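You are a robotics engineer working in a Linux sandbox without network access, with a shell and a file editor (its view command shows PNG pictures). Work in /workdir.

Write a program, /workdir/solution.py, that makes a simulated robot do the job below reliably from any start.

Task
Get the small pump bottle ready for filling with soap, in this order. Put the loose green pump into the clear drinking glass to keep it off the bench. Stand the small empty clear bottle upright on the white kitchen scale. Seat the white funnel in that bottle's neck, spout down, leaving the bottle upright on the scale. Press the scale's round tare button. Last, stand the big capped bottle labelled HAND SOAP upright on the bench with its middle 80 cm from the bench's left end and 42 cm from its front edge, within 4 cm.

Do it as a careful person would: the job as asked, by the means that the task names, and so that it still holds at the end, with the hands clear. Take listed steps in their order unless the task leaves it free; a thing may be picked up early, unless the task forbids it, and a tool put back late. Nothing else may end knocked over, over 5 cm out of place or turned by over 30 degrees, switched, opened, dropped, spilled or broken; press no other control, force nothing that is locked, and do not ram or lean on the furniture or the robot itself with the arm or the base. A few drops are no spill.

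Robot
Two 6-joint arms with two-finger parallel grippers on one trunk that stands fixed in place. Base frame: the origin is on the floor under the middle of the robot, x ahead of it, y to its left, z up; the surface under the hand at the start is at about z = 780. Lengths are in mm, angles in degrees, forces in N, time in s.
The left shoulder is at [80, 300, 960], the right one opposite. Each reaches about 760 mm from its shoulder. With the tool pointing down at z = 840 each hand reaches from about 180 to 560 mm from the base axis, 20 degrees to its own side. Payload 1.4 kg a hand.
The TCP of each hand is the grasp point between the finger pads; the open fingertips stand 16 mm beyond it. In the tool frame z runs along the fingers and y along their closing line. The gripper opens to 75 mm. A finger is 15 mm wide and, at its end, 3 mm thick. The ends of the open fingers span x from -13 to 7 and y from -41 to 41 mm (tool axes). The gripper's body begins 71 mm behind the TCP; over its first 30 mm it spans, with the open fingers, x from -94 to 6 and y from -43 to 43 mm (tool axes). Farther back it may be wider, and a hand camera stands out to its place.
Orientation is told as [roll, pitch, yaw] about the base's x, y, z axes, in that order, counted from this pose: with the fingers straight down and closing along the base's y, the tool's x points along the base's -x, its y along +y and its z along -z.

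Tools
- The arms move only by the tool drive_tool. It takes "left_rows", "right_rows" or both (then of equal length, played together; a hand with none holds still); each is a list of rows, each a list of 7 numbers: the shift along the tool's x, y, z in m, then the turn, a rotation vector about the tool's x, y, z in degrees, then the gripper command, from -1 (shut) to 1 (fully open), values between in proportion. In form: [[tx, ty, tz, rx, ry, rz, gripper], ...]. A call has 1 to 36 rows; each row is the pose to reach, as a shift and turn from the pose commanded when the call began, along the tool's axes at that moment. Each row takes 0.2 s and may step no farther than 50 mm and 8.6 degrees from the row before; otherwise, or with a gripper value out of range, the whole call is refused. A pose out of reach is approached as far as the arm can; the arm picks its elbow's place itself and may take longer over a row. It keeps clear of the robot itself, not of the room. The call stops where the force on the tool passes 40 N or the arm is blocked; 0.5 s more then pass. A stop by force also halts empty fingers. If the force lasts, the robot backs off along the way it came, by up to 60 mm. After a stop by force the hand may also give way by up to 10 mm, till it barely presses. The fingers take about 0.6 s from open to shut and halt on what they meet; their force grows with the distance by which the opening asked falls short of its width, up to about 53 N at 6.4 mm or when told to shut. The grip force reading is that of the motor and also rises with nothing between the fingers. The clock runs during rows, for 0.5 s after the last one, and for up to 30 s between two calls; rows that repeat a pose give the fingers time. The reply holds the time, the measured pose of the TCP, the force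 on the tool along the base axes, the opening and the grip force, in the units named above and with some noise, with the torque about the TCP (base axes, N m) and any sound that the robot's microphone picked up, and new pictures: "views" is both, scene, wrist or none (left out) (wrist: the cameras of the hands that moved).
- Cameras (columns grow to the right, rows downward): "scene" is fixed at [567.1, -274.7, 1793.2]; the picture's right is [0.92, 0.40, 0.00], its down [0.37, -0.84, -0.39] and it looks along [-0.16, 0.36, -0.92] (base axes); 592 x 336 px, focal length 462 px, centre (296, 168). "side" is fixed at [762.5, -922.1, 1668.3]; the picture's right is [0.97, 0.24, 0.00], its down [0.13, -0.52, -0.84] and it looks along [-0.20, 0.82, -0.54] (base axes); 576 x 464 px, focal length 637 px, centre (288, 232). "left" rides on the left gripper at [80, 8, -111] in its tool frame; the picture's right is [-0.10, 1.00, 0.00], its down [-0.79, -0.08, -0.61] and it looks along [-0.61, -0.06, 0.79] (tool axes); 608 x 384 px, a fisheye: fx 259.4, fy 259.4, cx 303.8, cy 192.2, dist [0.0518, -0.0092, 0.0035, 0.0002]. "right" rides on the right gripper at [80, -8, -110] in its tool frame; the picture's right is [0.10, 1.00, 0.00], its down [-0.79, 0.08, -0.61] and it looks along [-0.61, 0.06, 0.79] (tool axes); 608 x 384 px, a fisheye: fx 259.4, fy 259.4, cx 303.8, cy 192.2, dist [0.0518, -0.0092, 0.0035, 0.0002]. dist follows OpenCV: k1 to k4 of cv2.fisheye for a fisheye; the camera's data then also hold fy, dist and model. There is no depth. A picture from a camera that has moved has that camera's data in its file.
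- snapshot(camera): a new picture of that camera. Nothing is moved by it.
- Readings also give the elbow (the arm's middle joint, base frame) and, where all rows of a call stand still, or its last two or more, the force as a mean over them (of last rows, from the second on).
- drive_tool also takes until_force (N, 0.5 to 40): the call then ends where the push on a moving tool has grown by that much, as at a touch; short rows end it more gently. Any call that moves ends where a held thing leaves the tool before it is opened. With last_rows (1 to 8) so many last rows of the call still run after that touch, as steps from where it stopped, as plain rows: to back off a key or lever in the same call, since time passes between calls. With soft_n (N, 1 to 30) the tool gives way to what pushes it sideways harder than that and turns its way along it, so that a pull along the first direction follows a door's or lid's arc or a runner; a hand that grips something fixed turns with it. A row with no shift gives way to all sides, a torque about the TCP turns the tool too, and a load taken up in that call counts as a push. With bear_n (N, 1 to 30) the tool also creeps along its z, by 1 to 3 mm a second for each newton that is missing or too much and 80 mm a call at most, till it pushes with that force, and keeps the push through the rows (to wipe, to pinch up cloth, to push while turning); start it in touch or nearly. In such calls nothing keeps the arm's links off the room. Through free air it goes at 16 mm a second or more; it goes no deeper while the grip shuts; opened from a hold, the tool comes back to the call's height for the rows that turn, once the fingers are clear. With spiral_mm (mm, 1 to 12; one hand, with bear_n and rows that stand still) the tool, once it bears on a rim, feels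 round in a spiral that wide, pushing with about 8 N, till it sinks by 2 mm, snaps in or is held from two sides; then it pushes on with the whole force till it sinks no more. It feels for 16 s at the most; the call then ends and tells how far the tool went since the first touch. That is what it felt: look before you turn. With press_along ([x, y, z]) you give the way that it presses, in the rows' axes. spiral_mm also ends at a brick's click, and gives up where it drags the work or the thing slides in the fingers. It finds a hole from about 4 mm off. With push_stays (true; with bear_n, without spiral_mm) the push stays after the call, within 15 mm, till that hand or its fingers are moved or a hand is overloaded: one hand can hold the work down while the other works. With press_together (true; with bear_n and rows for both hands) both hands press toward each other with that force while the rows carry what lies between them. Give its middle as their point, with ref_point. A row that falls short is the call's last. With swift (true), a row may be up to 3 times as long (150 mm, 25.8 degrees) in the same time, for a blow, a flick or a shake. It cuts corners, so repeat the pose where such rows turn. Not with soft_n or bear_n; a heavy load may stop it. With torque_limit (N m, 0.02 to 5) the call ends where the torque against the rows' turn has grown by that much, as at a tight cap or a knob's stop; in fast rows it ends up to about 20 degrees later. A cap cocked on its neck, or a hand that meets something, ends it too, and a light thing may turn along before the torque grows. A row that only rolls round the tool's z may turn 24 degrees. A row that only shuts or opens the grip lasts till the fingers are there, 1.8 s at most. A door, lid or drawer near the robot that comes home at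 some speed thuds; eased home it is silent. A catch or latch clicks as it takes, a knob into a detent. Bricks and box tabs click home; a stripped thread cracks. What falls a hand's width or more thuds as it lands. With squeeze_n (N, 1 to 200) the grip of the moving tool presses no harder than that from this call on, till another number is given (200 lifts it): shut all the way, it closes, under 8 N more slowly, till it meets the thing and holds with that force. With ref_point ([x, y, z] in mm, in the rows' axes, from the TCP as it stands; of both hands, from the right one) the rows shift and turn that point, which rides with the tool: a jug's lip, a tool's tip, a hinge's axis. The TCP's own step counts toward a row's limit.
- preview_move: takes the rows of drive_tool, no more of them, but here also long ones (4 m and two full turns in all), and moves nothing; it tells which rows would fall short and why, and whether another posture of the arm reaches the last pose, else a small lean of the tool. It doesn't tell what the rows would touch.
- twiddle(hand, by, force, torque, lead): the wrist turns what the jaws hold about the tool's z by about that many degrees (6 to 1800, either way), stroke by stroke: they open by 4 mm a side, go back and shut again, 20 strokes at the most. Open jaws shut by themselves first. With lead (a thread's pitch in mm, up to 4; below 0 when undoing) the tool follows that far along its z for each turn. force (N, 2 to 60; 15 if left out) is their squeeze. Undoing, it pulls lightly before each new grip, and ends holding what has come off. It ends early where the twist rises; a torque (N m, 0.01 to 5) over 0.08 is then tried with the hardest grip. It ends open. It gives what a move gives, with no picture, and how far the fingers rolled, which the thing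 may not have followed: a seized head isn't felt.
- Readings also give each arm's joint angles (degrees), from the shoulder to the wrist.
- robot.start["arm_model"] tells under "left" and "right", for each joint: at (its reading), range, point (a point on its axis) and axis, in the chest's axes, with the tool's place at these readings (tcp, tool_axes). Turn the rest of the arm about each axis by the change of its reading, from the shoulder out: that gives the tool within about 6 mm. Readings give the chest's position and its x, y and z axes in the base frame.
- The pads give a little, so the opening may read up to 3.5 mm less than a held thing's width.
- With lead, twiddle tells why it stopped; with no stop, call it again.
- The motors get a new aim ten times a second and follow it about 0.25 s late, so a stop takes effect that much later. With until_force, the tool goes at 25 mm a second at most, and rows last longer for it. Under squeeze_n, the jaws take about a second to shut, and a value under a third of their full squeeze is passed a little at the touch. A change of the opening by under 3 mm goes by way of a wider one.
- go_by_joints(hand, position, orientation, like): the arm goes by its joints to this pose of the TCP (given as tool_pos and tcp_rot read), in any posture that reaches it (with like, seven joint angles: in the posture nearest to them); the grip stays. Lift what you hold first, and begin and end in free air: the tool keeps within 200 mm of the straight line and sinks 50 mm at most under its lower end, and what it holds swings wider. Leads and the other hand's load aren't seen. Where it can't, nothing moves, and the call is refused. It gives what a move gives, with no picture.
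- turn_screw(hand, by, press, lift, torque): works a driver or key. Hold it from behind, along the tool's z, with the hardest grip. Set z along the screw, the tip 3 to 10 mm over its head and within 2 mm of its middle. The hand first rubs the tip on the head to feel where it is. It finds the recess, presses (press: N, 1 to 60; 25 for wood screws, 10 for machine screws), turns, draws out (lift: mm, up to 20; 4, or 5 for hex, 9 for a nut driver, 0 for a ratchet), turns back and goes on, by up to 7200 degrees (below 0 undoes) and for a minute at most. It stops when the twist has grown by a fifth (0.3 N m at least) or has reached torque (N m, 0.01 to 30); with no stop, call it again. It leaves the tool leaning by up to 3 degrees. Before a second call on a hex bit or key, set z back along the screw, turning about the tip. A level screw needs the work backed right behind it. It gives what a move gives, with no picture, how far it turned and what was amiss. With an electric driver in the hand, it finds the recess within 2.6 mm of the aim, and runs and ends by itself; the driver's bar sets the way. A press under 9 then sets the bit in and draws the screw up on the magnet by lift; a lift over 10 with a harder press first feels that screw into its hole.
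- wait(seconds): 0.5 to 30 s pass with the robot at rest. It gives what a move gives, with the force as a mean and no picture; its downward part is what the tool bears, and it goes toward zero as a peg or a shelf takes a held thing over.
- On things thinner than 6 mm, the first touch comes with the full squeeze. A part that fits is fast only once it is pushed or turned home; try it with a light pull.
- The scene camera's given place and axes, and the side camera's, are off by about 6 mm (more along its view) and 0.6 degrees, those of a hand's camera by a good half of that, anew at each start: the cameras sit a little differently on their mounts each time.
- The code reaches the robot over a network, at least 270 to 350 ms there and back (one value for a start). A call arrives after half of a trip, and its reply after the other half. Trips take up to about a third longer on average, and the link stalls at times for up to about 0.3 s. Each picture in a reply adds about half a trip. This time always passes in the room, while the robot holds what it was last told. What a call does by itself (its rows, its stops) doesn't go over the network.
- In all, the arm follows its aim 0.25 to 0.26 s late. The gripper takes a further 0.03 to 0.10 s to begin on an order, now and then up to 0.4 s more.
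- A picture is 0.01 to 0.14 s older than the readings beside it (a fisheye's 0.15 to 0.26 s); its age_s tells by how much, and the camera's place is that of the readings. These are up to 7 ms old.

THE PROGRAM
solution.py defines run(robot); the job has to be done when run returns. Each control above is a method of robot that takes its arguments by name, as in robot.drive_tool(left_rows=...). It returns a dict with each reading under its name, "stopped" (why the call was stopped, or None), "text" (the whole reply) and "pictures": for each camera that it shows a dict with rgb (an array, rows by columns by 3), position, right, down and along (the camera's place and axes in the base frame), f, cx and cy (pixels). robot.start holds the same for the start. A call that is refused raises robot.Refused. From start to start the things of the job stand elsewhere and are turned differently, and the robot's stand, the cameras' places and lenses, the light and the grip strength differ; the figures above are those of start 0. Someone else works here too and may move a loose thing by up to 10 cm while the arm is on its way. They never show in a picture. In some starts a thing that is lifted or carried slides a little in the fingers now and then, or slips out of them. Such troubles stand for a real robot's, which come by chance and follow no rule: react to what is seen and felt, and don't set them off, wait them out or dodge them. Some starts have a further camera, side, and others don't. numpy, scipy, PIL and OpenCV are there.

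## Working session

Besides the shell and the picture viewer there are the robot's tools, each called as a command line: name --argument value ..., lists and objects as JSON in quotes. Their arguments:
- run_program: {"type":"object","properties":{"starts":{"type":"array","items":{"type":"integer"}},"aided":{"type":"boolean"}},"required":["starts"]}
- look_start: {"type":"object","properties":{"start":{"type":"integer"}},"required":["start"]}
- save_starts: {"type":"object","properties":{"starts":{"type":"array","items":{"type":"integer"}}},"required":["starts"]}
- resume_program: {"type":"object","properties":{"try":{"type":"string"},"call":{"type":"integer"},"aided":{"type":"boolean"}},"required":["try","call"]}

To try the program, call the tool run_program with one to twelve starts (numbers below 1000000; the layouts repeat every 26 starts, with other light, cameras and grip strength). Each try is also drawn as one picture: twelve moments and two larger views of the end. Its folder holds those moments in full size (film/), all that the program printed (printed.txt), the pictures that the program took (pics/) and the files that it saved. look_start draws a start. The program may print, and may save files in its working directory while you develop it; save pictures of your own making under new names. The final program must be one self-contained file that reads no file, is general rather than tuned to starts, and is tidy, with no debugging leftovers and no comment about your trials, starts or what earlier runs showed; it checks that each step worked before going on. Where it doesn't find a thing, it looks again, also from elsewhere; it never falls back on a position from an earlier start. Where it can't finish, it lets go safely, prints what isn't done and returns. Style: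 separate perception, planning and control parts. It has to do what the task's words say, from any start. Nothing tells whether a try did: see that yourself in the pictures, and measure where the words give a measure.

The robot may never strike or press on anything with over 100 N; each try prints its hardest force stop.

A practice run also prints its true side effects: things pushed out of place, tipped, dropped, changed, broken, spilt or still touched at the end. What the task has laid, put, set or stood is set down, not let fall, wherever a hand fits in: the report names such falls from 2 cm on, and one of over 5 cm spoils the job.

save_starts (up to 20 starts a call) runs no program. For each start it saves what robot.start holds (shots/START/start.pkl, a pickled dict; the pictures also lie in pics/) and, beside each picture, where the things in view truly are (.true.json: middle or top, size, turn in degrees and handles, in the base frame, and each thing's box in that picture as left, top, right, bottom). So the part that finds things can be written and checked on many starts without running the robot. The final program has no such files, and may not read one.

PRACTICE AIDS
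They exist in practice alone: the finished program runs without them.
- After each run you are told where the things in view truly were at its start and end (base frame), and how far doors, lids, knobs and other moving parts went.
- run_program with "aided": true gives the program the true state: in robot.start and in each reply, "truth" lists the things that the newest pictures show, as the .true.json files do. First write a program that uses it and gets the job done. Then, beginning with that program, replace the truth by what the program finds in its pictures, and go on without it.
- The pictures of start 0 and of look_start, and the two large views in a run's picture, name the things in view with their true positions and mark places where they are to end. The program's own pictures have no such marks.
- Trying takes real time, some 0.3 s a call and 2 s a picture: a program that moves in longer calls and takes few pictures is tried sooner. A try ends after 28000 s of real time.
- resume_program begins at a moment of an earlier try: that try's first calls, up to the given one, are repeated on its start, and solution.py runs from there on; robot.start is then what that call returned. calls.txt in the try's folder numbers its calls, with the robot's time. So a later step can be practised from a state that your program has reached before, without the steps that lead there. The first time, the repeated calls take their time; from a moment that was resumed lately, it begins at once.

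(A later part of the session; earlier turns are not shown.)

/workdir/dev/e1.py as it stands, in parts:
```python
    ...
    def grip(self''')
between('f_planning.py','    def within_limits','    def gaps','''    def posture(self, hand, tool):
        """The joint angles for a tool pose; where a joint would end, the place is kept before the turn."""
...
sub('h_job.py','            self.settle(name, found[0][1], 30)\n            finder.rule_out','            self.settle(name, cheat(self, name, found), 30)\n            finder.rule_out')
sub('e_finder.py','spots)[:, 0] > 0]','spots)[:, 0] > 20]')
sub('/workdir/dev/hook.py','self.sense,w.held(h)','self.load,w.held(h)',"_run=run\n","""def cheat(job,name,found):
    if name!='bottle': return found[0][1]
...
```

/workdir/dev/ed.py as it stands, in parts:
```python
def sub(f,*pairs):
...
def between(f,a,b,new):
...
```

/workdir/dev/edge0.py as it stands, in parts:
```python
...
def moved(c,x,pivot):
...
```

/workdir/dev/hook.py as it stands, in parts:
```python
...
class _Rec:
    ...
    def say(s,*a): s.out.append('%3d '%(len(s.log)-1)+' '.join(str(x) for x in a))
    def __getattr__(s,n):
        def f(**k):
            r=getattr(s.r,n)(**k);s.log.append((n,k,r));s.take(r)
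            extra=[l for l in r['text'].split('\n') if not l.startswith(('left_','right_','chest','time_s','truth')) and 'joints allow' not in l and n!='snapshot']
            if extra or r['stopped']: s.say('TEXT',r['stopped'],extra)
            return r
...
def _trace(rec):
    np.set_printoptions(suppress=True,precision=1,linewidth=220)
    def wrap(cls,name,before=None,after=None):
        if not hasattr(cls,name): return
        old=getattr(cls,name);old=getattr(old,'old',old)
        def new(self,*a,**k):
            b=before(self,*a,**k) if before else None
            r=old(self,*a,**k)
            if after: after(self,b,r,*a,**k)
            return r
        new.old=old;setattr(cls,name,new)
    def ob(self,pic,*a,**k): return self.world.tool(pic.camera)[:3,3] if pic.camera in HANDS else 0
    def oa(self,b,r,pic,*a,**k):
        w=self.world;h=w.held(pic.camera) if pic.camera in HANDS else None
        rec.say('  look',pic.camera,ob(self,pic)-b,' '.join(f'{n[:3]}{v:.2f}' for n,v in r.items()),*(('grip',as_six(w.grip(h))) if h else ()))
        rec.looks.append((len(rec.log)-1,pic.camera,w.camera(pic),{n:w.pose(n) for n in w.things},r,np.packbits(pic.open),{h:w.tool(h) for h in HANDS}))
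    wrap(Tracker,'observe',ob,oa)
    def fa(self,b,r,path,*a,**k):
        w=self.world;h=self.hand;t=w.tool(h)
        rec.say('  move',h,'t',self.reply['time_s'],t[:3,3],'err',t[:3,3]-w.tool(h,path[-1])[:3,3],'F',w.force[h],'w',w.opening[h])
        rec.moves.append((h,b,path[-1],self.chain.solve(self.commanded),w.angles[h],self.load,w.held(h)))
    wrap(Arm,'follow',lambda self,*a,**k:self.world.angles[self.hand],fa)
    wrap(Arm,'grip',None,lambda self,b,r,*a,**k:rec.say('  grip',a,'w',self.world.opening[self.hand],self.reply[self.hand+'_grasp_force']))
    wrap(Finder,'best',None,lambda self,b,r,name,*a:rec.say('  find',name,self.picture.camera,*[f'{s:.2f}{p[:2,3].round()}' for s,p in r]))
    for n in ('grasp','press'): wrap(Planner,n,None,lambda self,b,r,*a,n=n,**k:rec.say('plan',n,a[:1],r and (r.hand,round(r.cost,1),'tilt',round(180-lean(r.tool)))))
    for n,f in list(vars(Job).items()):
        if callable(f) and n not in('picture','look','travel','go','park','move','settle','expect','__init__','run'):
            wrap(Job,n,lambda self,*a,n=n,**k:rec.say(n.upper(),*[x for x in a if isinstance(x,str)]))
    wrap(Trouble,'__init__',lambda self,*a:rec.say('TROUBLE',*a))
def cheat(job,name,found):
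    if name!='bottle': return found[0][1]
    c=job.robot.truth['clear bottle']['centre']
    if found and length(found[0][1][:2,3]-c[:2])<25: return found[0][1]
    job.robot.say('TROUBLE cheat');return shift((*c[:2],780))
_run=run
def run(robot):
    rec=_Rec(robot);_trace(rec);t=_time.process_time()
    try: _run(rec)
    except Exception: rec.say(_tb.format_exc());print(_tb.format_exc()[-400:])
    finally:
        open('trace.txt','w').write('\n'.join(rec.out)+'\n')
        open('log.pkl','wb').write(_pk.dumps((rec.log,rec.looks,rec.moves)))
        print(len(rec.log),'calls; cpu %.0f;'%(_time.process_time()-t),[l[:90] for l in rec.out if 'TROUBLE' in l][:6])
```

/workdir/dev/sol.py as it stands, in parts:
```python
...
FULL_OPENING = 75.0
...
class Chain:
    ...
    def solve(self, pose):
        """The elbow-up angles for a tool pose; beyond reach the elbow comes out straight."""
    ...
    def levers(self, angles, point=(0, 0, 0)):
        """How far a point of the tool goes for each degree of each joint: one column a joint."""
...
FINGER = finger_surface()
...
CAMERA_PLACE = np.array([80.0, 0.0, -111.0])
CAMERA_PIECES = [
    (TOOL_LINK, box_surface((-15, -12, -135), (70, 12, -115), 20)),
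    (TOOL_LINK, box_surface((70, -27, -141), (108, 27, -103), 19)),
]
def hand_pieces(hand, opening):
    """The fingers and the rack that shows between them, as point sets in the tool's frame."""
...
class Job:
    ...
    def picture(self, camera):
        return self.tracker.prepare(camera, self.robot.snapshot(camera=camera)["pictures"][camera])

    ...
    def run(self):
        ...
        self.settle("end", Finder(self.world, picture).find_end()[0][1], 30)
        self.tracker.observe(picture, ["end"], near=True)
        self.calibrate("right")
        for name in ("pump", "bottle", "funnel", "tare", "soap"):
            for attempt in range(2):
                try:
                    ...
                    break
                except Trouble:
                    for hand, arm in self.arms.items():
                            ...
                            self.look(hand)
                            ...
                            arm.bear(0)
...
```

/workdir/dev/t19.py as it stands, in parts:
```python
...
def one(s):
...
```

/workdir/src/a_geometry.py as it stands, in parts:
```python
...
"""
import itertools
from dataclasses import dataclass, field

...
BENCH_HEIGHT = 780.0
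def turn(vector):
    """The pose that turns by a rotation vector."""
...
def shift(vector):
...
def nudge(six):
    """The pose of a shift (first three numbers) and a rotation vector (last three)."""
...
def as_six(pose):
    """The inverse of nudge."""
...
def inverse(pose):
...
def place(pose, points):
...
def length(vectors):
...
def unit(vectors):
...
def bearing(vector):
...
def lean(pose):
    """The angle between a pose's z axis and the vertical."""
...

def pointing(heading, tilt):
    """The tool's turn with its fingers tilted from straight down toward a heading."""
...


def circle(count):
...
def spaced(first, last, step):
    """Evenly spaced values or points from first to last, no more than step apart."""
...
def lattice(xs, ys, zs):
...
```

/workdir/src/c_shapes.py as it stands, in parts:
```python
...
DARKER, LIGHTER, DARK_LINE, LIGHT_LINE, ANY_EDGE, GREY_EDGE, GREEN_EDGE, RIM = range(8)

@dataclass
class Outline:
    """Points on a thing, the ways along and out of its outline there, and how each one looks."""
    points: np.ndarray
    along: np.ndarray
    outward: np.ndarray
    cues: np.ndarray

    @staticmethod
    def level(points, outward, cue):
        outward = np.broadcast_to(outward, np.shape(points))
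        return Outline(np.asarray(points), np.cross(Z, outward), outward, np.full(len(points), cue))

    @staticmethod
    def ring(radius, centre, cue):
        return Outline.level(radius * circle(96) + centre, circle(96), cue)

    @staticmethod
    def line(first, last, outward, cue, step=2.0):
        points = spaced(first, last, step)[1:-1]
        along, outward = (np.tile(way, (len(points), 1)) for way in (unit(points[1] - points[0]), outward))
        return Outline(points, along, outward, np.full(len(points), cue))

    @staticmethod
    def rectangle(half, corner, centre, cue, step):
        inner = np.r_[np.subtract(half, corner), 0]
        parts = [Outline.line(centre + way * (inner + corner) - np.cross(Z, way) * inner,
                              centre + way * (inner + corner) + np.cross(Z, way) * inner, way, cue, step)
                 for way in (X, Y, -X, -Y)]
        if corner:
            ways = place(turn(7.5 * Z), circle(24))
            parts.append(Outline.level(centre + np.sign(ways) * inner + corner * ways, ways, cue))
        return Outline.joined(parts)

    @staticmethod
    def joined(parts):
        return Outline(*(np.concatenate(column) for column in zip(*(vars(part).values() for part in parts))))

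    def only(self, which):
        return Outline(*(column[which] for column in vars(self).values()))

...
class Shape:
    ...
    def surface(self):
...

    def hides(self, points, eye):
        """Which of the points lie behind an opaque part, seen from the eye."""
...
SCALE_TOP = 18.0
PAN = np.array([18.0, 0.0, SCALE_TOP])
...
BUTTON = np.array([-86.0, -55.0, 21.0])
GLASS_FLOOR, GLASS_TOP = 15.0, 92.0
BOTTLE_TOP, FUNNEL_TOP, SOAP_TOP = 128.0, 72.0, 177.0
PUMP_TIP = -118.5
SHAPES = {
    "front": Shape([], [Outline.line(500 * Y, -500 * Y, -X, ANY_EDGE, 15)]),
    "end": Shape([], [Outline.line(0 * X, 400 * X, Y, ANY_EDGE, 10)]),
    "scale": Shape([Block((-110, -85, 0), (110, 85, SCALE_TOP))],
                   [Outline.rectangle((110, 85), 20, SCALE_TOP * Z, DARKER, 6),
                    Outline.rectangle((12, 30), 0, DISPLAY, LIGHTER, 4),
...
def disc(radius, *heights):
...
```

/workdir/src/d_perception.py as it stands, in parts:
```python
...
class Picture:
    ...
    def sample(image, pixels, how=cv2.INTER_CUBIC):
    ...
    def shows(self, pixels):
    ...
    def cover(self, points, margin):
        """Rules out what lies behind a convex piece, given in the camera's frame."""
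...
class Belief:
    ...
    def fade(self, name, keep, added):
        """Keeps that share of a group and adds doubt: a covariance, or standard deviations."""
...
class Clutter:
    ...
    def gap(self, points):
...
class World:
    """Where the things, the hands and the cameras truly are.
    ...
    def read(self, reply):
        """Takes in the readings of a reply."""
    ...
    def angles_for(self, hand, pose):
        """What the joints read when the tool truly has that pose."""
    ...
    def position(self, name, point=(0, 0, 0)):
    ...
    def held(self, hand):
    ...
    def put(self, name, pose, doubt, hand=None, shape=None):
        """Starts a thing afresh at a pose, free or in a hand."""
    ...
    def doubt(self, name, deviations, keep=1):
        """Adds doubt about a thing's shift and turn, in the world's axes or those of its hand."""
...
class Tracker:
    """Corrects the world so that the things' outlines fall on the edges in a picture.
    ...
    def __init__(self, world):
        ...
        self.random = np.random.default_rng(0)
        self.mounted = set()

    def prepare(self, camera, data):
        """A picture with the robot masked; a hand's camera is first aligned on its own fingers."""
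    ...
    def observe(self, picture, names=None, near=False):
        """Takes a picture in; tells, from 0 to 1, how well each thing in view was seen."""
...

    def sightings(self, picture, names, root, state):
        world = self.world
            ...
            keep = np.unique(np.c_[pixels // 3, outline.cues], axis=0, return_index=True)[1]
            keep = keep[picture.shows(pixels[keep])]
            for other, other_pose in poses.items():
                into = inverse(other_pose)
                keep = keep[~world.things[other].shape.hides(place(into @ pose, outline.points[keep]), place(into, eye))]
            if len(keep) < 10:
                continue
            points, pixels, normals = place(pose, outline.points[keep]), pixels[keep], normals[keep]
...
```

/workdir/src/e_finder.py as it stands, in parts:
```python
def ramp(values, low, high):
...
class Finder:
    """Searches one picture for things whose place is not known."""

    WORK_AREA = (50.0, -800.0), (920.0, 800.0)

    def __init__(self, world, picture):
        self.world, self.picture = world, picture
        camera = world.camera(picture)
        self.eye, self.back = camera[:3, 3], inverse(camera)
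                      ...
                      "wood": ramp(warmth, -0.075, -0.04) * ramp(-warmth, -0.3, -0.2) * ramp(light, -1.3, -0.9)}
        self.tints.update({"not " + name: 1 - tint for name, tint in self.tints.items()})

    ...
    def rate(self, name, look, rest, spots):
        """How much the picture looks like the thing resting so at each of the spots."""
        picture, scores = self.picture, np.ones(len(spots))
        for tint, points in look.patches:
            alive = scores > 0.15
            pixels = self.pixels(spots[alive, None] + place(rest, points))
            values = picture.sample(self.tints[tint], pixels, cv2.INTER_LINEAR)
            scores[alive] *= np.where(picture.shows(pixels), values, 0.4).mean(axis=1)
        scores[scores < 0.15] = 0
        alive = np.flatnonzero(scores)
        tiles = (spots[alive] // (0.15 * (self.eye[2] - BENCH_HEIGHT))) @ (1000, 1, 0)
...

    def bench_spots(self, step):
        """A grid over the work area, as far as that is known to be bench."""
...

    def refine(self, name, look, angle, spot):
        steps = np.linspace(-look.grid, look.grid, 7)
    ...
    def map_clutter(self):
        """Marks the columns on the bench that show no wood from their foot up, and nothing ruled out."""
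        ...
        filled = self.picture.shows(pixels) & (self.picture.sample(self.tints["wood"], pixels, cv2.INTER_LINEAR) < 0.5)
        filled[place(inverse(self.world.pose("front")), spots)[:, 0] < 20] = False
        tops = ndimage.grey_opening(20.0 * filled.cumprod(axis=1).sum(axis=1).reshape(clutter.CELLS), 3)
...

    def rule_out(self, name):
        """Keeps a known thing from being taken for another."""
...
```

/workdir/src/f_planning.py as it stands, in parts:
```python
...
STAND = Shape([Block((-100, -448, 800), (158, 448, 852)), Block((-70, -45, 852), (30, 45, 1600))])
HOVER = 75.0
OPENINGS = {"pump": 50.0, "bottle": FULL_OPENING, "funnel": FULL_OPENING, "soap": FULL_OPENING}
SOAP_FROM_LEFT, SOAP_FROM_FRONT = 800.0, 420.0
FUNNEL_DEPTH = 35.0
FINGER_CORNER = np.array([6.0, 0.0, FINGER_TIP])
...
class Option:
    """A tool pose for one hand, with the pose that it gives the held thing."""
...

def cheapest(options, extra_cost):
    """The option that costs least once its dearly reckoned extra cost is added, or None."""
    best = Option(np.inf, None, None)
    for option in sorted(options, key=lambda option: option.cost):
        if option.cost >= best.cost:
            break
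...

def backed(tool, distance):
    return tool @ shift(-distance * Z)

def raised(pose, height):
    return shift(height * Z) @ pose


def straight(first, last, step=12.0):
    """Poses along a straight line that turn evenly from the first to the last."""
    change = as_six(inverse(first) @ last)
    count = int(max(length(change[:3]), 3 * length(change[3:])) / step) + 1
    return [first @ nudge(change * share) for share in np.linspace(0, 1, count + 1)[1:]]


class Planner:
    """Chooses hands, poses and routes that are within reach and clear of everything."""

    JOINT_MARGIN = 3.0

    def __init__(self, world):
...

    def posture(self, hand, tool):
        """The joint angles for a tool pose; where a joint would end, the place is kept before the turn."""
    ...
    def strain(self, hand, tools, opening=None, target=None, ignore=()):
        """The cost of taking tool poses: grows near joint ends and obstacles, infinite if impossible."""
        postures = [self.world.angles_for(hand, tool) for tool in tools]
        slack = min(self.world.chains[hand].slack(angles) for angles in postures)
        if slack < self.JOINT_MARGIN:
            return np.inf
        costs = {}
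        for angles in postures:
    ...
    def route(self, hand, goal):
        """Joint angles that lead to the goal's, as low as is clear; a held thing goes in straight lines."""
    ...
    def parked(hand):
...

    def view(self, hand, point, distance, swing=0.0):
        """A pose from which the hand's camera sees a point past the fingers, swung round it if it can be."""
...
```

View /workdir/view/a.png

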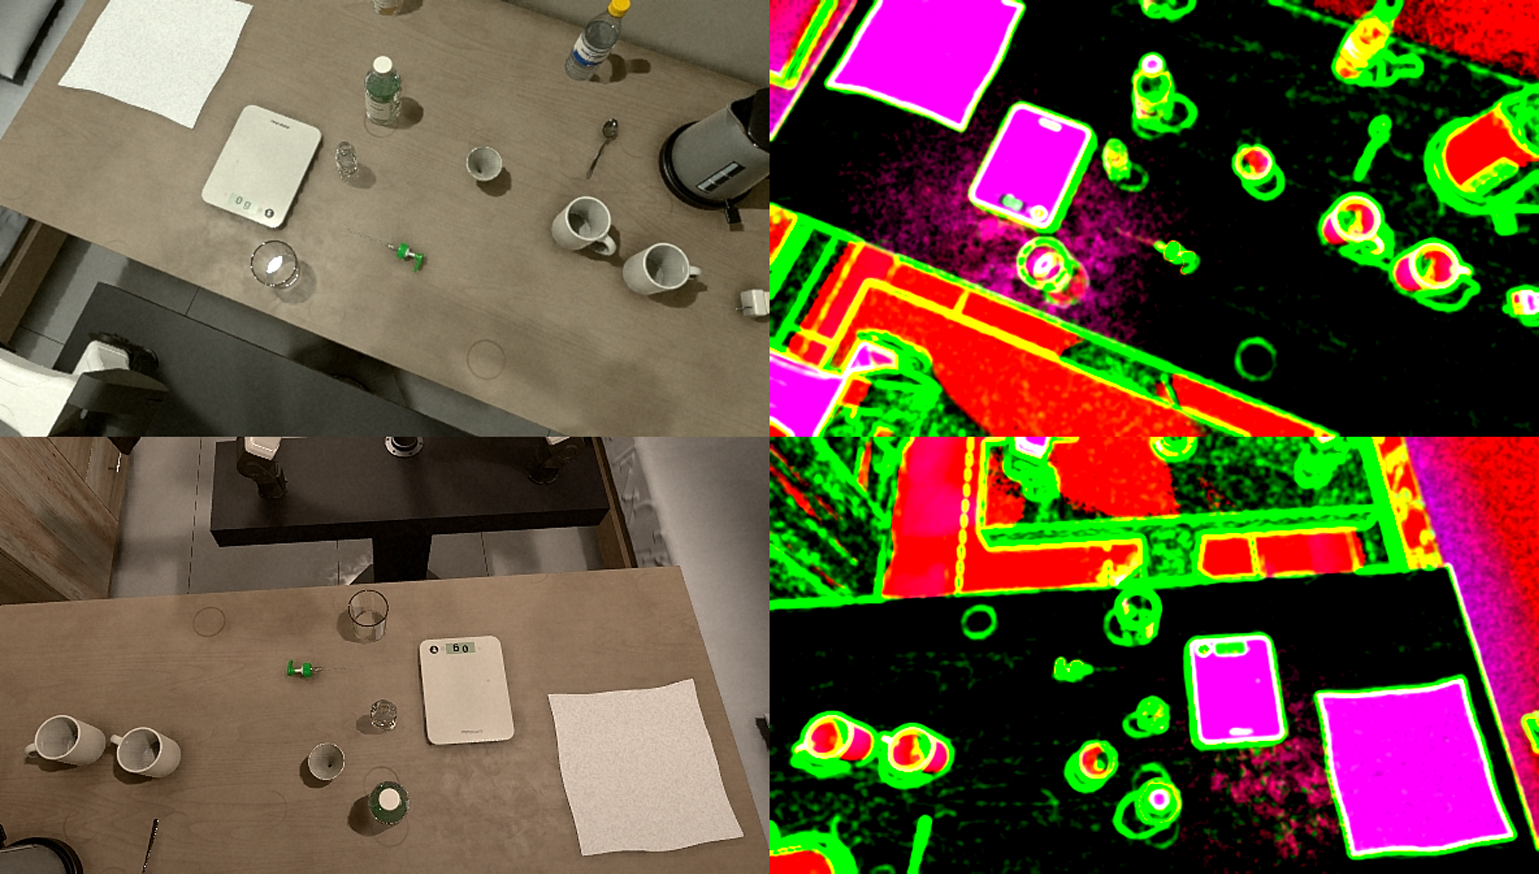

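```bash
cd /workdir/dev; export OMP_NUM_THREADS=1; cp -r ../src ../src_v1; cat > e2.py <<'E'
from ed import *
sub('a_geometry.py','import itertools\n','import contextlib\nimport copy\nimport itertools\n',
'''def pointing(''','''def raised(pose, height):
    return shift(height * Z) @ pose


def backed(tool, distance):
    return tool @ shift(-distance * Z)


def straight(first, last, step=12.0):
    """Poses along a straight line that turn evenly from the first to the last."""
    change = as_six(inverse(first) @ last)
    count = int(max(length(change[:3]), 3 * length(change[3:])) / step) + 1
    return [first @ nudge(change * share) for share in np.linspace(0, 1, count + 1)[1:]]


def pointing(''')
between('f_planning.py','def backed(','class Planner','')
sub('c_shapes.py','''    def hides(self''','''    def middle(self):
        heights = self.surface()[:, 2]
        return (heights.min() + heights.max()) / 2 * Z

    def resting(self, attitude):
        """The pose, turned so, that has the middle over the origin and the lowest point level with it."""
        pose = attitude @ shift(-self.middle())
        return raised(pose, -place(pose, self.surface())[:, 2].min())

    def hides(self''')
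between('c_shapes.py','@dataclass\nclass Look',None,'''@dataclass
class Patch:
    """Points on or around a thing that should show a tint, and how much that counts."""
    tint: str
    points: np.ndarray
    weight: float = 1.0


@dataclass
class Look:
    """One way in which a thing rests: its tints, its pose, and the turns and steps to seek it in."""
    patches: list
    rest: np.ndarray = field(default_factory=lambda: np.eye(4))
    turns: tuple = (0,)
    grid: float = 4.0


def lying(name, tilt, patches, spin=0):
    return Look(patches, SHAPES[name].resting(turn(tilt * X) @ turn(spin * Z)), range(0, 360, 10))


FRONT_LOOK = Look([Patch("wood", lattice((15, 35), spaced(-400, 400, 40), [0])),
                   Patch("not wood", lattice((-15, -35), spaced(-400, 400, 40), [0]))], turns=range(-70, 71))
END_LOOK = Look([Patch("wood", lattice(spaced(20, 200, 30), (-15, -40, -80), [0])),
                 Patch("not wood", lattice(spaced(20, 200, 30), (15, 40, 80, 160), [0]))])
PUMP_PATCHES = [Patch("green", [(0, 0, 0)]), Patch("green", lattice((-8, 8), [0], (-4, 2))),
                Patch("green", [(0, 0, 30), (10, 0, 35), (20, 0, 33)]),
                Patch("not green", [(0, 0, -17), (-22, 0, 0), (-18, 0, 25), (0, 0, 48), (22, 0, 0), (18, 0, 18)])]
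BOTTLE_BODY = disc(12, 20, 60, 100)
BOTTLE_PATCHES = [Patch("busy", BOTTLE_BODY), Patch("changed", BOTTLE_BODY, 0.8),
                  Patch("grey", BOTTLE_BODY, 0.6), Patch("not white", BOTTLE_BODY, 0.6)]

# The things in the order in which they are sought, each with its usual look first.
LOOKS = {
    "scale": [Look([Patch("white", disc(72, SCALE_TOP)), Patch("white", lattice((-92, 92), (-72, 72), [SCALE_TOP])),
                    Patch("not white", Outline.rectangle((122, 97), 0, SCALE_TOP * Z, DARKER, 40).points, 0.8)],
                   turns=range(0, 360, 4), grid=6)],
    "soap": [Look([Patch("greenish", disc(25, 105)), Patch("white", disc(9, SOAP_TOP), 0.7)]),
             lying("soap", 90, [Patch("greenish", disc(22, 15, 60, 110)), Patch("grey", disc(9, 169), 0.7)])],
    "pump": [lying("pump", 87, PUMP_PATCHES, spin) for spin in (196, -16)],
    "funnel": [Look([Patch("busy", 31 * circle(12) + FUNNEL_TOP * Z), Patch("grey", disc(22, FUNNEL_TOP), 0.75),
                     Patch("not white", 38 * circle(12) + FUNNEL_TOP * Z, 0.75)]),
               lying("funnel", 67, [Patch("changed", np.vstack([disc(18, 58), disc(2, 10, 30)]), 0.85),
                                    Patch("grey", disc(18, 58), 0.75)])],
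    "glass": [Look([Patch("busy", 38 * circle(12) + GLASS_TOP * Z), Patch("not grey", disc(24, GLASS_TOP), 0.5)])],
    "bottle": [Look(BOTTLE_PATCHES + [Patch("not busy", 48 * circle(16) + 55 * Z, 0.7)], turns=range(0, 180, 45)),
               lying("bottle", 90, BOTTLE_PATCHES)],
}
''')
sub('d_perception.py','''    @staticmethod
    def arm_groups(hand):''','''    def rest(self, name, pose, spread):
        """Starts a thing afresh where it stands or lies, its place known to about that spread."""
        if name == "pump" or lean(pose) > 20:
            self.put(name, pose, [spread, spread, 2, 4, 4, 8])
            self.belief.fade(name, 1, [0, 0, 0, 0, 0, 15])
        elif pose[2, 3] > BENCH_HEIGHT + 50:
            self.put(name, pose, [spread, spread, 2, 3, 3, 1])
        else:
            upright = shift(pose[:3, 3]) @ turn(bearing(pose[:3, 0]) * Z)
            self.put(name, upright, [spread, spread, 0.3, 0.1, 0.1, 30 if name == "bottle" else 2])

    def middle(self, name):
        return self.position(name, SHAPES[name].middle())

    def grounded(self, points):
        """The points of the bench, or of the scale, that lie under the given ones."""
        points = np.array(points, float)
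        points[..., 2] = BENCH_HEIGHT
        if "scale" in self.things:
            points[..., 2] += SCALE_TOP * (SHAPES["scale"].distance(place(inverse(self.pose("scale")), points)) < 3)
        return points

    def depth(self, points):
        """How far points lie behind the bench's front edge."""
        return place(inverse(self.pose("front")), points)[..., 0]

    @contextlib.contextmanager
    def trial(self):
        """Takes back, afterwards, all that was learnt within."""
        saved = copy.deepcopy(self.belief), dict(self.things)
        try:
            yield
        finally:
            self.belief, self.things = saved

    @staticmethod
    def arm_groups(hand):''',
'''        self.mounted = set()
''','''        self.mounted, self.shown = set(), {}
''',
'''    def sightings(self, picture, names, root, state):''','''    def try_out(self, picture, name, pose, spread):
        """How well a picture bears out that a thing rests near a pose, and the pose that fits best."""
        with self.world.trial():
            self.world.rest(name, pose, spread)
            support = self.observe(picture, [name]).get(name, 0)
            return support * min(1, self.shown[name] / 0.4), self.world.pose(name)

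    def sightings(self, picture, names, root, state):''',
'''            keep = keep[picture.shows(pixels[keep])]
''','''            whole, keep = len(keep), keep[picture.shows(pixels[keep])]
''',
'''            if len(keep) < 10:
''','''            self.shown[name] = len(keep) / max(whole, 1)
            if len(keep) < 10:
''')
sub('e_finder.py','def __init__(self, world, picture):','def __init__(self, world, picture, earlier=None):',
'''        self.tints.update({"not "''','''        self.tints["changed"] = np.ones_like(grey)
        if earlier:
            ratio = cv2.GaussianBlur(np.log((picture.rgb + 12) / (earlier.rgb + 12)), (0, 0), 0.8)
            change = cv2.GaussianBlur(length(ratio - np.median(ratio, axis=(0, 1))), (0, 0), 1.5)
            self.tints["changed"] = ramp(change - 1.5 * np.median(change), 0.01, 0.07)
        self.tints.update({"not "''',
'''        for tint, points in look.patches:
            alive = scores > 0.15
            pixels = self.pixels(spots[alive, None] + place(rest, points))
            values = picture.sample(self.tints[tint], pixels, cv2.INTER_LINEAR)
            scores[alive] *= np.where(picture.shows(pixels), values, 0.4).mean(axis=1)
        scores[scores < 0.15] = 0
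''','''        for patch in look.patches:
            alive = scores > 0
            pixels = self.pixels(spots[alive, None] + place(rest, patch.points))
            values = picture.sample(self.tints[patch.tint], pixels, cv2.INTER_LINEAR)
            scores[alive] *= 1 - patch.weight * (1 - np.where(picture.shows(pixels), values, 0.4).mean(axis=1))
            scores[scores < 0.17] = 0
''')
between('e_finder.py','    def bench_spots','    def refine','''    def spots(self, look, near, within):
        """A grid over the bench around a place, as far as the look's first tint shows close by."""
        steps = spaced(-1.5 * within, 1.5 * within, look.grid)
        spots = self.world.grounded(near + lattice(steps, steps, [0]))
        spots = spots[(self.world.depth(spots) > 20) & (length(spots[:, :2]) < self.FARTHEST)]
        patch, shown = look.patches[0], np.zeros(len(spots), bool)
        for angle in look.turns[::1 + len(look.turns) * len(patch.points) // 100]:
            pixels = self.pixels(spots[:, None] + place(turn(angle * Z) @ look.rest, patch.points))
            values = self.picture.sample(self.tints[patch.tint], pixels, cv2.INTER_LINEAR)
            shown |= (values * self.picture.shows(pixels)).mean(axis=1) > 0.25
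        return spots[shown]

    def find(self, name, looks, near, within):
        """The likeliest poses of a thing with their scores, best first; a score halves at that distance."""
        found = [(score / (1 + (length(pose[:2, 3] - near[:2]) / within) ** 2), pose)
                 for look in looks for score, pose in self.best(name, look, self.spots(look, near, within), look.turns)]
        return sorted(found, key=lambda result: -result[0])

    def find_front(self):
        return self.best("front", FRONT_LOOK, spaced(0, 450, 4)[:, None] * X + BENCH_HEIGHT * Z, FRONT_LOOK.turns)

    def find_end(self):
        """Where the front edge meets the bench's left end."""
        front = self.world.pose("front")
        return self.best("end", END_LOOK, place(front, spaced(200, 1400, 2)[:, None] * Y), [bearing(front[:3, 0])])

    def best(self, name, look, spots, turns):
        scores = np.array([self.rate(name, look, turn(angle * Z) @ look.rest, spots) for angle in turns])
        found = []
        while len(found) < 6 and scores.any():
            which, spot = np.unravel_index(scores.argmax(), scores.shape)
            found.append(self.refine(name, look, turns[which], spots[spot]))
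            scores[:, length(spots - spots[spot]) < 25] = 0
        return sorted(found, key=lambda result: -result[0])

''')
sub('e_finder.py','WORK_AREA = (50.0, -800.0), (920.0, 800.0)','FARTHEST = 950.0',
'self.world, self.picture = world, picture\n','self.world, self.picture = world, copy.copy(picture)\n        self.picture.open = picture.open.copy()\n',
'filled[place(inverse(self.world.pose("front")), spots)[:, 0] < 20]','filled[self.world.depth(spots) < 20]')
between('e_finder.py','    def rule_out',None,'''    def rule_out(self, names):
        """Keeps known things from being taken for others."""
        for name in names:
            for solid in SHAPES[name].solids:
                self.picture.cover(place(self.back @ self.world.pose(name), solid.surface), 1)
''')
# ---------------- planning
sub('f_planning.py','''def cheapest(options, extra_cost):
    """The option that costs least once its dearly reckoned extra cost is added, or None."""''','''def cheapest(options, extra_cost, leeway=0.0):
    """The option that costs least, to within the leeway, once its dearly reckoned extra cost is added."""''',
'if option.cost >= best.cost:','if option.cost + leeway >= best.cost:',
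'''SOAP_FROM_LEFT, SOAP''','''BASES = {"pump": "glass", "bottle": "scale", "funnel": "bottle"}
SOAP_FROM_LEFT, SOAP''','''class Planner:''','''def holding(rest, grip):
    """The tool pose that has a held thing at a rest, spun about its axis to have the fingers close along y."""
    return rest @ turn((90 - bearing(grip[1, :3])) * Z) @ inverse(grip)


class Planner:''')
between('f_planning.py','    def view(self',None,'''    def view(self, point, distance, swing=0.0, hands=HANDS):
        """A pose from which a hand's camera sees a point past the fingers, swung round it if it can be."""
        options = []
        for hand, extra, tilt, scale in itertools.product(hands, range(-90, 91, 15), range(0, 71, 10),
                                                          (0.8, 1, 1.25, 1.6, 2)):
            sight = CAMERA_PLACE + scale * distance * unit(np.array([-0.27, 0, 1]))
            tool = shift(point) @ pointing(self.straight_on(hand, point) + swing + extra, tilt) @ shift(-sight)
            low = max(0, SAFE_HEIGHT - tool[2, 3])
            options.append(Option((abs(extra) + abs(tilt - 20) + low) / 25 + 3 * abs(np.log(scale)), hand, tool))
        return cheapest(options, lambda option: self.strain(option.hand, [option.tool, raised(option.tool, -25)]))

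    # ---- grasping

    def grasps(self, name, pose):
        """The tool poses that would hold a thing across its axis and keep the fingers off the ground."""
        standing = lean(pose) < 20
        height, depth = {"pump": (0, 0), "bottle": (72, 0), "funnel": (FUNNEL_TOP - 2, 2),
                         "soap": (SOAP_TOP - 8, 5) if standing else (95, 0)}[name]
        point = place(pose, height * Z)
        fingers = np.vstack(hand_pieces("right", OPENINGS[name])[:2])
        ground = self.world.grounded(point)[2]
        options = []
        for hand, tilt in itertools.product(HANDS, range(10, 106, 5) if standing else range(0, 61, 10)):
            step = 15 if standing or tilt > 25 else 30 if tilt else 360
            for extra, side in itertools.product(range(-180, 180, step), (1, -1)):
                ahead = pointing(self.straight_on(hand, point) + extra, tilt)[:3, 2]
                closing = side * unit(np.cross(pose[:3, 2], ahead))
                tool = shift(point)
                tool[:3, :3] = np.c_[np.cross(closing, ahead), closing, ahead]
                tool = tool @ shift(3 * X)
                back = max(depth, (ground + 4 - place(tool, fingers)[:, 2].min()) / max(-ahead[2], 0.1))
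                cost = abs(extra) / 60 + abs(tilt - 35) / 20 if standing else tilt / 40 + 6 * abs(closing[2])
                if back < 11 and not (standing and (side < 0 or abs(extra) > 90)):
                    options.append(Option(cost, hand, backed(tool, back), pose))
        return options

    def best_grasp(self, name, pose, onward, known, leeway=0.0):
        """The best grasp of a thing at a pose for which onward finds a way to set it down."""
        def cost(option):
            grip = inverse(option.tool) @ pose
            key = (option.hand, round(np.degrees(np.arctan2(-grip[0, 2], -grip[2, 2])) / 5))
            if not known.get(key, True):
                return np.inf
            strain = self.strain(option.hand, [option.tool, backed(option.tool, HOVER), raised(option.tool, 20)],
                                 OPENINGS[name], name)
            if strain < np.inf and key not in known:
                known[key] = onward(name, option.hand, grip)
            return strain + known[key].cost if known.get(key) else np.inf

        with self.world.trial():
            self.world.put(name, pose, [0] * 6)
            return cheapest(self.grasps(name, pose), cost, leeway)

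    def grasp(self, name):
        """The best grasp from which the thing can be set down where it belongs."""
        return self.best_grasp(name, self.world.pose(name), self.release, {})

    def relay(self, name):
        """A grasp, and a place to lay the thing down from which it can be taken to where it belongs."""
        releases, second_grasps = {}, {}

        def then(rest):
            if rest.tobytes() not in second_grasps and len(second_grasps) < 60:
                second_grasps[rest.tobytes()] = self.best_grasp(name, rest, self.release, releases, 1.5)
            return second_grasps[rest.tobytes()].cost if second_grasps.get(rest.tobytes()) else np.inf

        def lay_down(name, hand, grip):
            return self.aside(name, hand, grip, then)

        grasp = self.best_grasp(name, self.world.pose(name), lay_down, {}, 6.0)
        return grasp and (grasp, lay_down(name, grasp.hand, inverse(grasp.tool) @ grasp.thing))

    def adjusted(self, name, grasp):
        """A grasp's tool pose, shifted and turned along with the thing as it is now known."""
        pose = self.world.pose(name)
        point = place(inverse(grasp.thing), grasp.tool[:3, 3]) * Z
        twist = np.degrees(np.cross(grasp.thing[:3, 2], pose[:3, 2])) * Z
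        return shift(place(pose, point)) @ turn(twist) @ shift(-place(grasp.thing, point)) @ grasp.tool

    # ---- setting down

    def goal(self, name):
        """The place where a thing's foot belongs."""
        world = self.world
        if name == "soap":
            front = world.pose("front")
            left_end = place(inverse(front), world.position("end"))[1]
            return place(front, (SOAP_FROM_FRONT, left_end - SOAP_FROM_LEFT, 0))
        return world.position(BASES[name], {"pump": GLASS_FLOOR * Z, "bottle": PAN,
                                            "funnel": (BOTTLE_TOP - FUNNEL_DEPTH) * Z}[name])

    @staticmethod
    def descent(name):
        """The heights over its rest at which a thing is halted and looked at; the last is where it is let go."""
        return {"pump": (GLASS_TOP - GLASS_FLOOR + 20, 45, 1),
                "funnel": (FUNNEL_DEPTH + 18, FUNNEL_DEPTH + 7, 20, 1), "soap": (25, -4)}.get(name, (16, -3))

    def in_glass(self, heading, slant):
        """The pose of the pump with its tube's tip in the glass and its head leaning toward a heading."""
        return (shift(self.goal("pump")) @ turn(heading * Z) @ shift(-0.87 * slant * X) @ turn(slant * Y)
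                @ shift(-PUMP_TIP * Z))

    def seats(self, name):
        """The poses that a thing may have when it rests in the thing that it belongs in."""
        if name == "pump" and "glass" in self.world.things:
            return [self.in_glass(heading, 37) for heading in range(0, 360, 20)]
        return [shift(self.goal(name))] if name == "funnel" and "bottle" in self.world.things else []

    def release(self, name, hand, grip):
        """The best tool pose that has a thing, held so, where it belongs."""
        goal, button = self.goal(name), self.world.position("scale", BUTTON)
        straight_on = self.straight_on(hand, goal)
        options = []
        for extra in range(-135, 136, 15):
            if name == "pump":
                rests = [(3 - abs(slant) / 10, self.in_glass(straight_on + extra, slant)) for slant in range(-30, 31, 10)]
                rests = [(cost + max(0, 2 - length(rest[:2, 3] - button[:2]) / 70), rest) for cost, rest in rests]
            else:
                rests = [(way / 8, shift(goal) @ turn(straight_on * Z) @ shift(-way * X) @ turn(extra * Z))
                         for way in {"bottle": (0, 15, 30), "funnel": (0,), "soap": (0, 8, 16)}[name]]
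            options += [Option(cost + abs(extra) / 60, hand, holding(rest, grip), rest) for cost, rest in rests]
        return cheapest(options, lambda option: self.strain(
            hand, [option.tool, raised(option.tool, self.descent(name)[0]), backed(option.tool, HOVER)],
            OPENINGS[name], "glass" if name == "pump" else None, [name]))

    def aside(self, name, hand, grip, then=lambda rest: 0):
        """The best tool pose that has a thing, held so, resting on a free part of the bench."""
        world, shape = self.world, SHAPES[name]
        spots = lattice(spaced(200, 700, 50), spaced(-500, 500, 50), [BENCH_HEIGHT])
        tilts = {"pump": (87, -87), "funnel": (67, -67)}.get(name, (0, 90, -90))
        here, options = world.middle(name), []
        for spot in spots[world.depth(spots) > 90]:
            room = min(thing.shape.distance(place(inverse(world.pose(other)), spot + 15 * Z))
                       for other, thing in world.things.items() if thing.shape.solids and other != name)
            if room < 85 or world.clutter.gap(spot + disc(60, 5)) < 0:
                continue
            cost = length(spot - here) / 300 + abs(length(spot - world.chains[hand].base) - 430) / 60
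            for extra, tilt in itertools.product(range(-120, 121, 30), tilts):
                rest = shift(spot) @ turn((self.straight_on(hand, spot) + extra) * Z) @ shape.resting(turn(tilt * Y))
                options.append(Option(cost + abs(tilt) / 45, hand, holding(rest, grip), rest))

        def extra_cost(option):
            strain = self.strain(hand, [option.tool, raised(option.tool, 25), backed(option.tool, HOVER)],
                                 OPENINGS[name], None, [name])
            return strain + then(option.thing) if strain < 3 else np.inf

        return cheapest(options, extra_cost, 4.0)

    def press(self):
        """The best pose that has the corner of the shut fingers on the tare button."""
        button = self.world.position("scale", BUTTON)
        options = [Option(abs(extra) / 60 + abs(tilt - 30) / 20, hand,
                          shift(button) @ pointing(self.straight_on(hand, button) + extra, tilt) @ shift(-FINGER_CORNER))
                   for hand in HANDS for extra in range(-135, 136, 15) for tilt in range(15, 51, 5)]
        return cheapest(options, lambda option: self.strain(
            option.hand, [option.tool, raised(option.tool, 50)], 0.0, "scale"))
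''')
sub('f_planning.py','HOVER = 75.0\n','HOVER = 75.0\nSAFE_HEIGHT = BENCH_HEIGHT + SOAP_TOP + 15\n',
'''    def posture(self''','''    def straight_on(self, hand, point):
        return bearing(point - self.world.chains[hand].base)

    def posture(self''',
'''        postures = [self.world.angles_for(hand, tool) for tool in tools]
        slack = min(self.world.chains[hand].slack(angles) for angles in postures)
        if slack < self.JOINT_MARGIN:
            return np.inf
''','''        postures, slack = [], np.inf
        for tool in tools:
            postures.append(self.world.angles_for(hand, tool))
            slack = min(slack, self.world.chains[hand].slack(postures[-1]))
            if slack < self.JOINT_MARGIN:
                return np.inf
''')
E
python e2.py
cat > /workdir/src/g_control.py <<'E'
# ======================================================================================
# Control
# ======================================================================================


class Trouble(Exception):
    """Something did not work out."""


class Arm:
    """Drives one arm along joint paths, leading its soft joints by what friction and load hold back."""

    FRICTION = np.array([0.2, 0.57, 0.46, 0.43, 0.25, 0.24])
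    SAG = np.array([0.0, -0.1, 0.03, -0.16, 0.0, 0.0])
    GIVE_PER_NM = np.array([0.0, 0.72, 0.72, 5.7, 5.7, 5.7])
    TAKE_UP = 0.3
    ROWS_PER_CALL = 36

    def __init__(self, robot, world, hand):
        self.robot, self.world, self.hand, self.chain = robot, world, hand, world.chains[hand]
        self.commanded = self.chain.tool(world.angles[hand])
        self.opening, self.load, self.reply = FULL_OPENING, 0.0, robot.start

    def send(self, poses, **options):
        """Commands one row for each pose."""
        for first in range(0, len(poses), self.ROWS_PER_CALL):
            part = poses[first:first + self.ROWS_PER_CALL]
            rows = [np.r_[as_six(inverse(self.commanded) @ pose) / np.repeat((1000, 1), 3),
                          2 * self.opening / FULL_OPENING - 1].tolist() for pose in part]
            try:
                self.reply = self.robot.drive_tool(**{self.hand + "_rows": rows}, **options)
            except self.robot.Refused as refusal:
                raise Trouble(f"a move was refused: {refusal}") from refusal
            self.world.read(self.reply)
            self.commanded = part[-1]
            if self.reply["stopped"] or "out of reach" in self.reply["text"]:
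                self.commanded, self.load = self.chain.tool(self.world.angles[self.hand]), 0.0
                raise Trouble(self.reply["stopped"] or "a pose was out of reach")

    def follow(self, path, step, load=None):
        """Goes along joint angles by about step mm a row, taking up or handing over weight on the way."""
        start, load = self.world.angles[self.hand], self.load if load is None else load
        rows = self.paced(np.vstack([start, *path]), step, int(2 * abs(load - self.load)))
        lead = self.chain.solve(self.commanded) - start - self.load * self.lift_lead(start)
        poses = [self.commanded]
        for previous, angles, borne in zip([start, *rows], rows, np.linspace(self.load, load, len(rows) + 1)[1:]):
            sliding = self.SAG + np.sign(angles - previous) * self.FRICTION
            lead = sliding + (lead - sliding) * np.exp(-abs(angles - previous) / self.TAKE_UP)
            poses += self.small_steps(poses[-1], self.chain.tool(angles + lead + borne * self.lift_lead(angles)))
        self.load = load
        self.send(poses[1:] if load else poses[1:] + poses[-1:])

    def paced(self, path, step, extra_rows):
        """The joint angles of each row along a path, easing in and out."""
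        tools = [self.chain.tool(angles) for angles in path]
        changes = np.array([as_six(inverse(a) @ b) for a, b in itertools.pairwise(tools)])
        travel = np.r_[0, np.cumsum(np.maximum(length(changes[:, :3]), 5.5 * length(changes[:, 3:])))]
        count = int(travel[-1] / step) + 3 + extra_rows
        paces = np.minimum(3, np.minimum(np.arange(count), np.arange(count)[::-1]) + 1)
        marks = travel[-1] * np.cumsum(paces) / paces.sum()
        return np.stack([np.interp(marks, travel, column) for column in path.T], axis=1)

    @staticmethod
    def small_steps(first, last):
        change = as_six(inverse(first) @ last)
        count = int(max(length(change[:3]) / 48, length(change[3:]) / 8.2)) + 1
        return [first @ nudge(change * share) for share in np.linspace(0, 1, count + 1)[1:]]

    def lift_lead(self, angles):
        """The lead of the joints that bears one newton at the tool."""
        return self.GIVE_PER_NM * np.degrees(self.chain.levers(angles)[2]) / 1000

    def weigh(self, wanted):
        """Corrects the borne weight by how far the tool hangs below where the wanted angles have it."""
        angles = self.world.angles[self.hand]
        sag = self.chain.tool(wanted)[2, 3] - self.chain.tool(angles)[2, 3]
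        self.load = float(np.clip(self.load + sag / (self.chain.levers(angles)[2] @ self.lift_lead(angles)), 0.5, 8))

    def grip(self, opening, squeeze=200):
        self.opening = opening
        self.send([self.commanded] * 2, squeeze_n=squeeze)


class Pilot:
    """Takes the hands along planned ways; while one works, the other is parked beside the robot."""

    def __init__(self, robot, world, planner):
        self.world, self.planner = world, planner
        self.arms = {hand: Arm(robot, world, hand) for hand in HANDS}

    def drive(self, hand, path, step, load=None):
        arm = self.arms[hand]
        arm.follow(path, step, load)
        if arm.load:
            arm.weigh(path[-1])

    def is_parked(self, hand):
        return abs(self.world.angles[hand] - self.planner.parked(hand)).max() < 5

    def park(self, *hands):
        for hand in hands:
            if not self.is_parked(hand):
                self.drive(hand, self.planner.route(hand, self.planner.parked(hand)), 40)

    def go(self, hand, tool):
        """Goes to a pose by a route clear of everything."""
        self.park(HANDS[hand == "left"])
        self.drive(hand, self.planner.route(hand, self.planner.posture(hand, tool)), 18 if self.world.held(hand) else 40)

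    def move(self, hand, tool, step=10, within=np.inf, load=None):
        """Goes straight to a pose, and makes up for what it misses by more than the given distance."""
        self.drive(hand, self.planner.line(hand, tool), step, load)
        for _ in range(4):
            now = self.world.tool(hand)
            if not within < length((tool - now)[:3, 3] * (1, 1, 0.5)) < 12:
                break
            change = as_six(inverse(now) @ tool) * np.repeat((1, 0.25), 3)
            self.drive(hand, self.planner.line(hand, now @ nudge(change)), step)

    def rise(self, hand):
        """Lifts the hand straight up, till all of it is higher than the things of the job."""
        tool = self.world.tool(hand)
        lowest = place(tool, np.vstack([FINGER, CAMERA_PIECES[-1][1]]))[:, 2].min()
        if lowest < SAFE_HEIGHT:
            self.move(hand, raised(tool, SAFE_HEIGHT + 10 - lowest), 20)
E
cat > /workdir/src/h_job.py <<'E'
# ======================================================================================
# The job
# ======================================================================================


class Scout:
    """Takes pictures, from wherever it needs to, and keeps the world up to date with them."""

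    SURE, LOST = 0.58, 0.28

    def __init__(self, robot, world, planner, pilot):
        self.robot, self.world, self.planner, self.pilot = robot, world, planner, pilot
        self.tracker = Tracker(world)
        self.fixed_cameras = [camera for camera in ("scene", "side") if camera in robot.start["pictures"]]
        self.overview, self.usual_support, self.lost = None, {}, {}

    def picture(self, camera):
        return self.tracker.prepare(camera, self.robot.snapshot(camera=camera)["pictures"][camera])

    def view(self, point, distance, swing=0.0, hands=HANDS):
        """A picture of a point from a hand's camera, or None if no hand can get one."""
        plan = self.planner.view(point, distance, swing, hands)
        if plan:
            self.pilot.go(plan.hand, plan.tool)
        return plan and self.picture(plan.hand)

    @staticmethod
    def convincing(name):
        """The support in a hand's picture from which a thing counts as found."""
        return 0.42 if name == "bottle" else 0.52

    # ---- the first look round

    def survey(self):
        """Finds the bench and the things, and learns how the arms and cameras truly stand."""
        world = self.world
        for hand in HANDS:
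            self.tracker.prepare(hand, self.robot.start["pictures"][hand])
        for hand in HANDS:
            path = self.planner.line(hand, raised(world.tool(hand), 150))
            self.pilot.drive(hand, path + list(spaced(path[-1], self.planner.parked(hand), 4)), 40)
        self.overview = self.picture("scene")
        self.find_front()
        finder, ahead = Finder(world, self.overview), world.position("front", 280 * X)
        for name, looks in LOOKS.items():
            for _, pose in finder.find(name, looks[:1], ahead, 600)[:1]:
                world.rest(name, pose, 30)
                finder.rule_out([name])
        self.take_overview()
        supports = [self.align(hand) for hand in HANDS[::-1]]
        self.find_end()
        for name in LOOKS:
            if max(support.get(name, 0) for support in supports) < self.convincing(name):
                self.locate(name, world.pose(name) if name in world.things else shift(ahead), 600)
        self.review()

    def find_front(self):
        """Finds the bench's front edge."""
        ahead = np.array([300.0, 0.0, BENCH_HEIGHT])
        pictures = itertools.chain([self.overview], map(self.picture, self.fixed_cameras[1:]),
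                                   (self.view(ahead, 400, 0, [hand]) for hand in HANDS))
        for picture in filter(None, pictures):
            for score, pose in Finder(self.world, picture).find_front()[:1]:
                if score > 0.3:
                    self.world.rest("front", pose, 30)
                    self.tracker.observe(picture, ["front"], near=True)
                    return
        raise Trouble("the bench's front edge was not found")

    def find_end(self):
        """Finds the bench's left end by looking along its front edge."""
        world = self.world
        abreast = place(inverse(world.pose("front")), world.chains["left"].base)[1]
        pictures = (self.view(world.position("front", (100, abreast + further, 0)), 450, 0, ["left"])
                    for further in (350, 550, 150, 750))
        for picture in filter(None, itertools.chain(pictures, [self.overview])):
            self.tracker.observe(picture)
            for score, pose in Finder(world, picture).find_end()[:1]:
                if score > 0.5:
                    world.rest("end", pose, 30)
                    self.tracker.observe(picture, ["end"], near=True)
                    return
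        raise Trouble("the bench's left end was not found")

    def align(self, hand):
        """Learns how an arm truly stands from what its camera sees of the known things."""
        world = self.world
        middle = np.mean([world.position(name) for name in ("scale", "scale", "pump", "front") if name in world.things], axis=0)
        for distance, swing in ((400, 0), (450, 30), (350, -30), (500, 0)):
            if picture := self.view(middle, distance, swing, [hand]):
                before = copy.deepcopy(world.belief)
                support = self.tracker.observe(picture)
                if sum(value for value in support.values() if value > 0.5) > 1.8:
                    return support
                world.belief = before
        raise Trouble(f"the {hand} hand's camera does not show the things")

    # ---- keeping track

    def lose(self, name):
        """Notes that a thing is no longer where it was known to be."""
        if name in self.world.things:
            self.lost[name] = self.world.pose(name)
            del self.world.things[name]

    def take_overview(self):
        """Notes how well each thing shows in the overview, and what else stands on the bench."""
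        self.usual_support = self.tracker.observe(self.overview, near=True)
        finder = Finder(self.world, self.overview)
        finder.rule_out(self.world.things)
        finder.map_clutter()

    def review(self):
        """Looks over the bench with the arms out of the way, and finds again what has moved."""
        self.pilot.park(*HANDS)
        earlier, self.overview = self.overview, self.picture("scene")
        support = self.tracker.observe(self.overview)
        for name in LOOKS:
            if support.get(name, 1) < 0.7 * self.usual_support.get(name, 0.6):
                self.lose(name)
        self.take_overview()
        for name in LOOKS:
            if name in self.lost:
                self.locate(name, self.lost[name], 300, earlier)
                del self.lost[name]
                self.take_overview()

    def sources(self, near):
        """Pictures to seek a thing in, each taken only once the earlier ones have not helped."""
        yield self.overview
        for camera in self.fixed_cameras[1:]:
            self.pilot.park(*HANDS)
            yield self.picture(camera)
        for offset, swing in ((0 * X, 0), (130 * Y, 40), (-130 * Y, -40), (130 * X, 0), (-130 * X, 0)):
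            if picture := self.view(near + offset, 350, swing):
                self.tracker.observe(picture)
                yield picture

    def guesses(self, name, finder, looks, near, within):
        """The poses, with their scores, that a picture suggests for a thing; a lying one also end for end."""
        finder.rule_out(set(self.world.things) - {"scale", name})
        found = finder.find(name, looks, near, within)[:5]
        for score, pose in found[:3]:
            if lean(pose) > 20:
                middle = place(pose, SHAPES[name].middle())
                found.append((0.9 * score, shift(middle) @ turn(180 * Z) @ shift(-middle) @ pose))
        return found

    def locate(self, name, last, within, earlier=None):
        """Finds a thing afresh: each guess from one picture is checked in another, from close by."""
        world, middle = self.world, SHAPES[name].middle()
        near, viewed = world.grounded(place(last, middle)), []
        world.things.pop(name, None)
        for source in self.sources(near):
            finder = Finder(world, source, earlier if source is self.overview else None)
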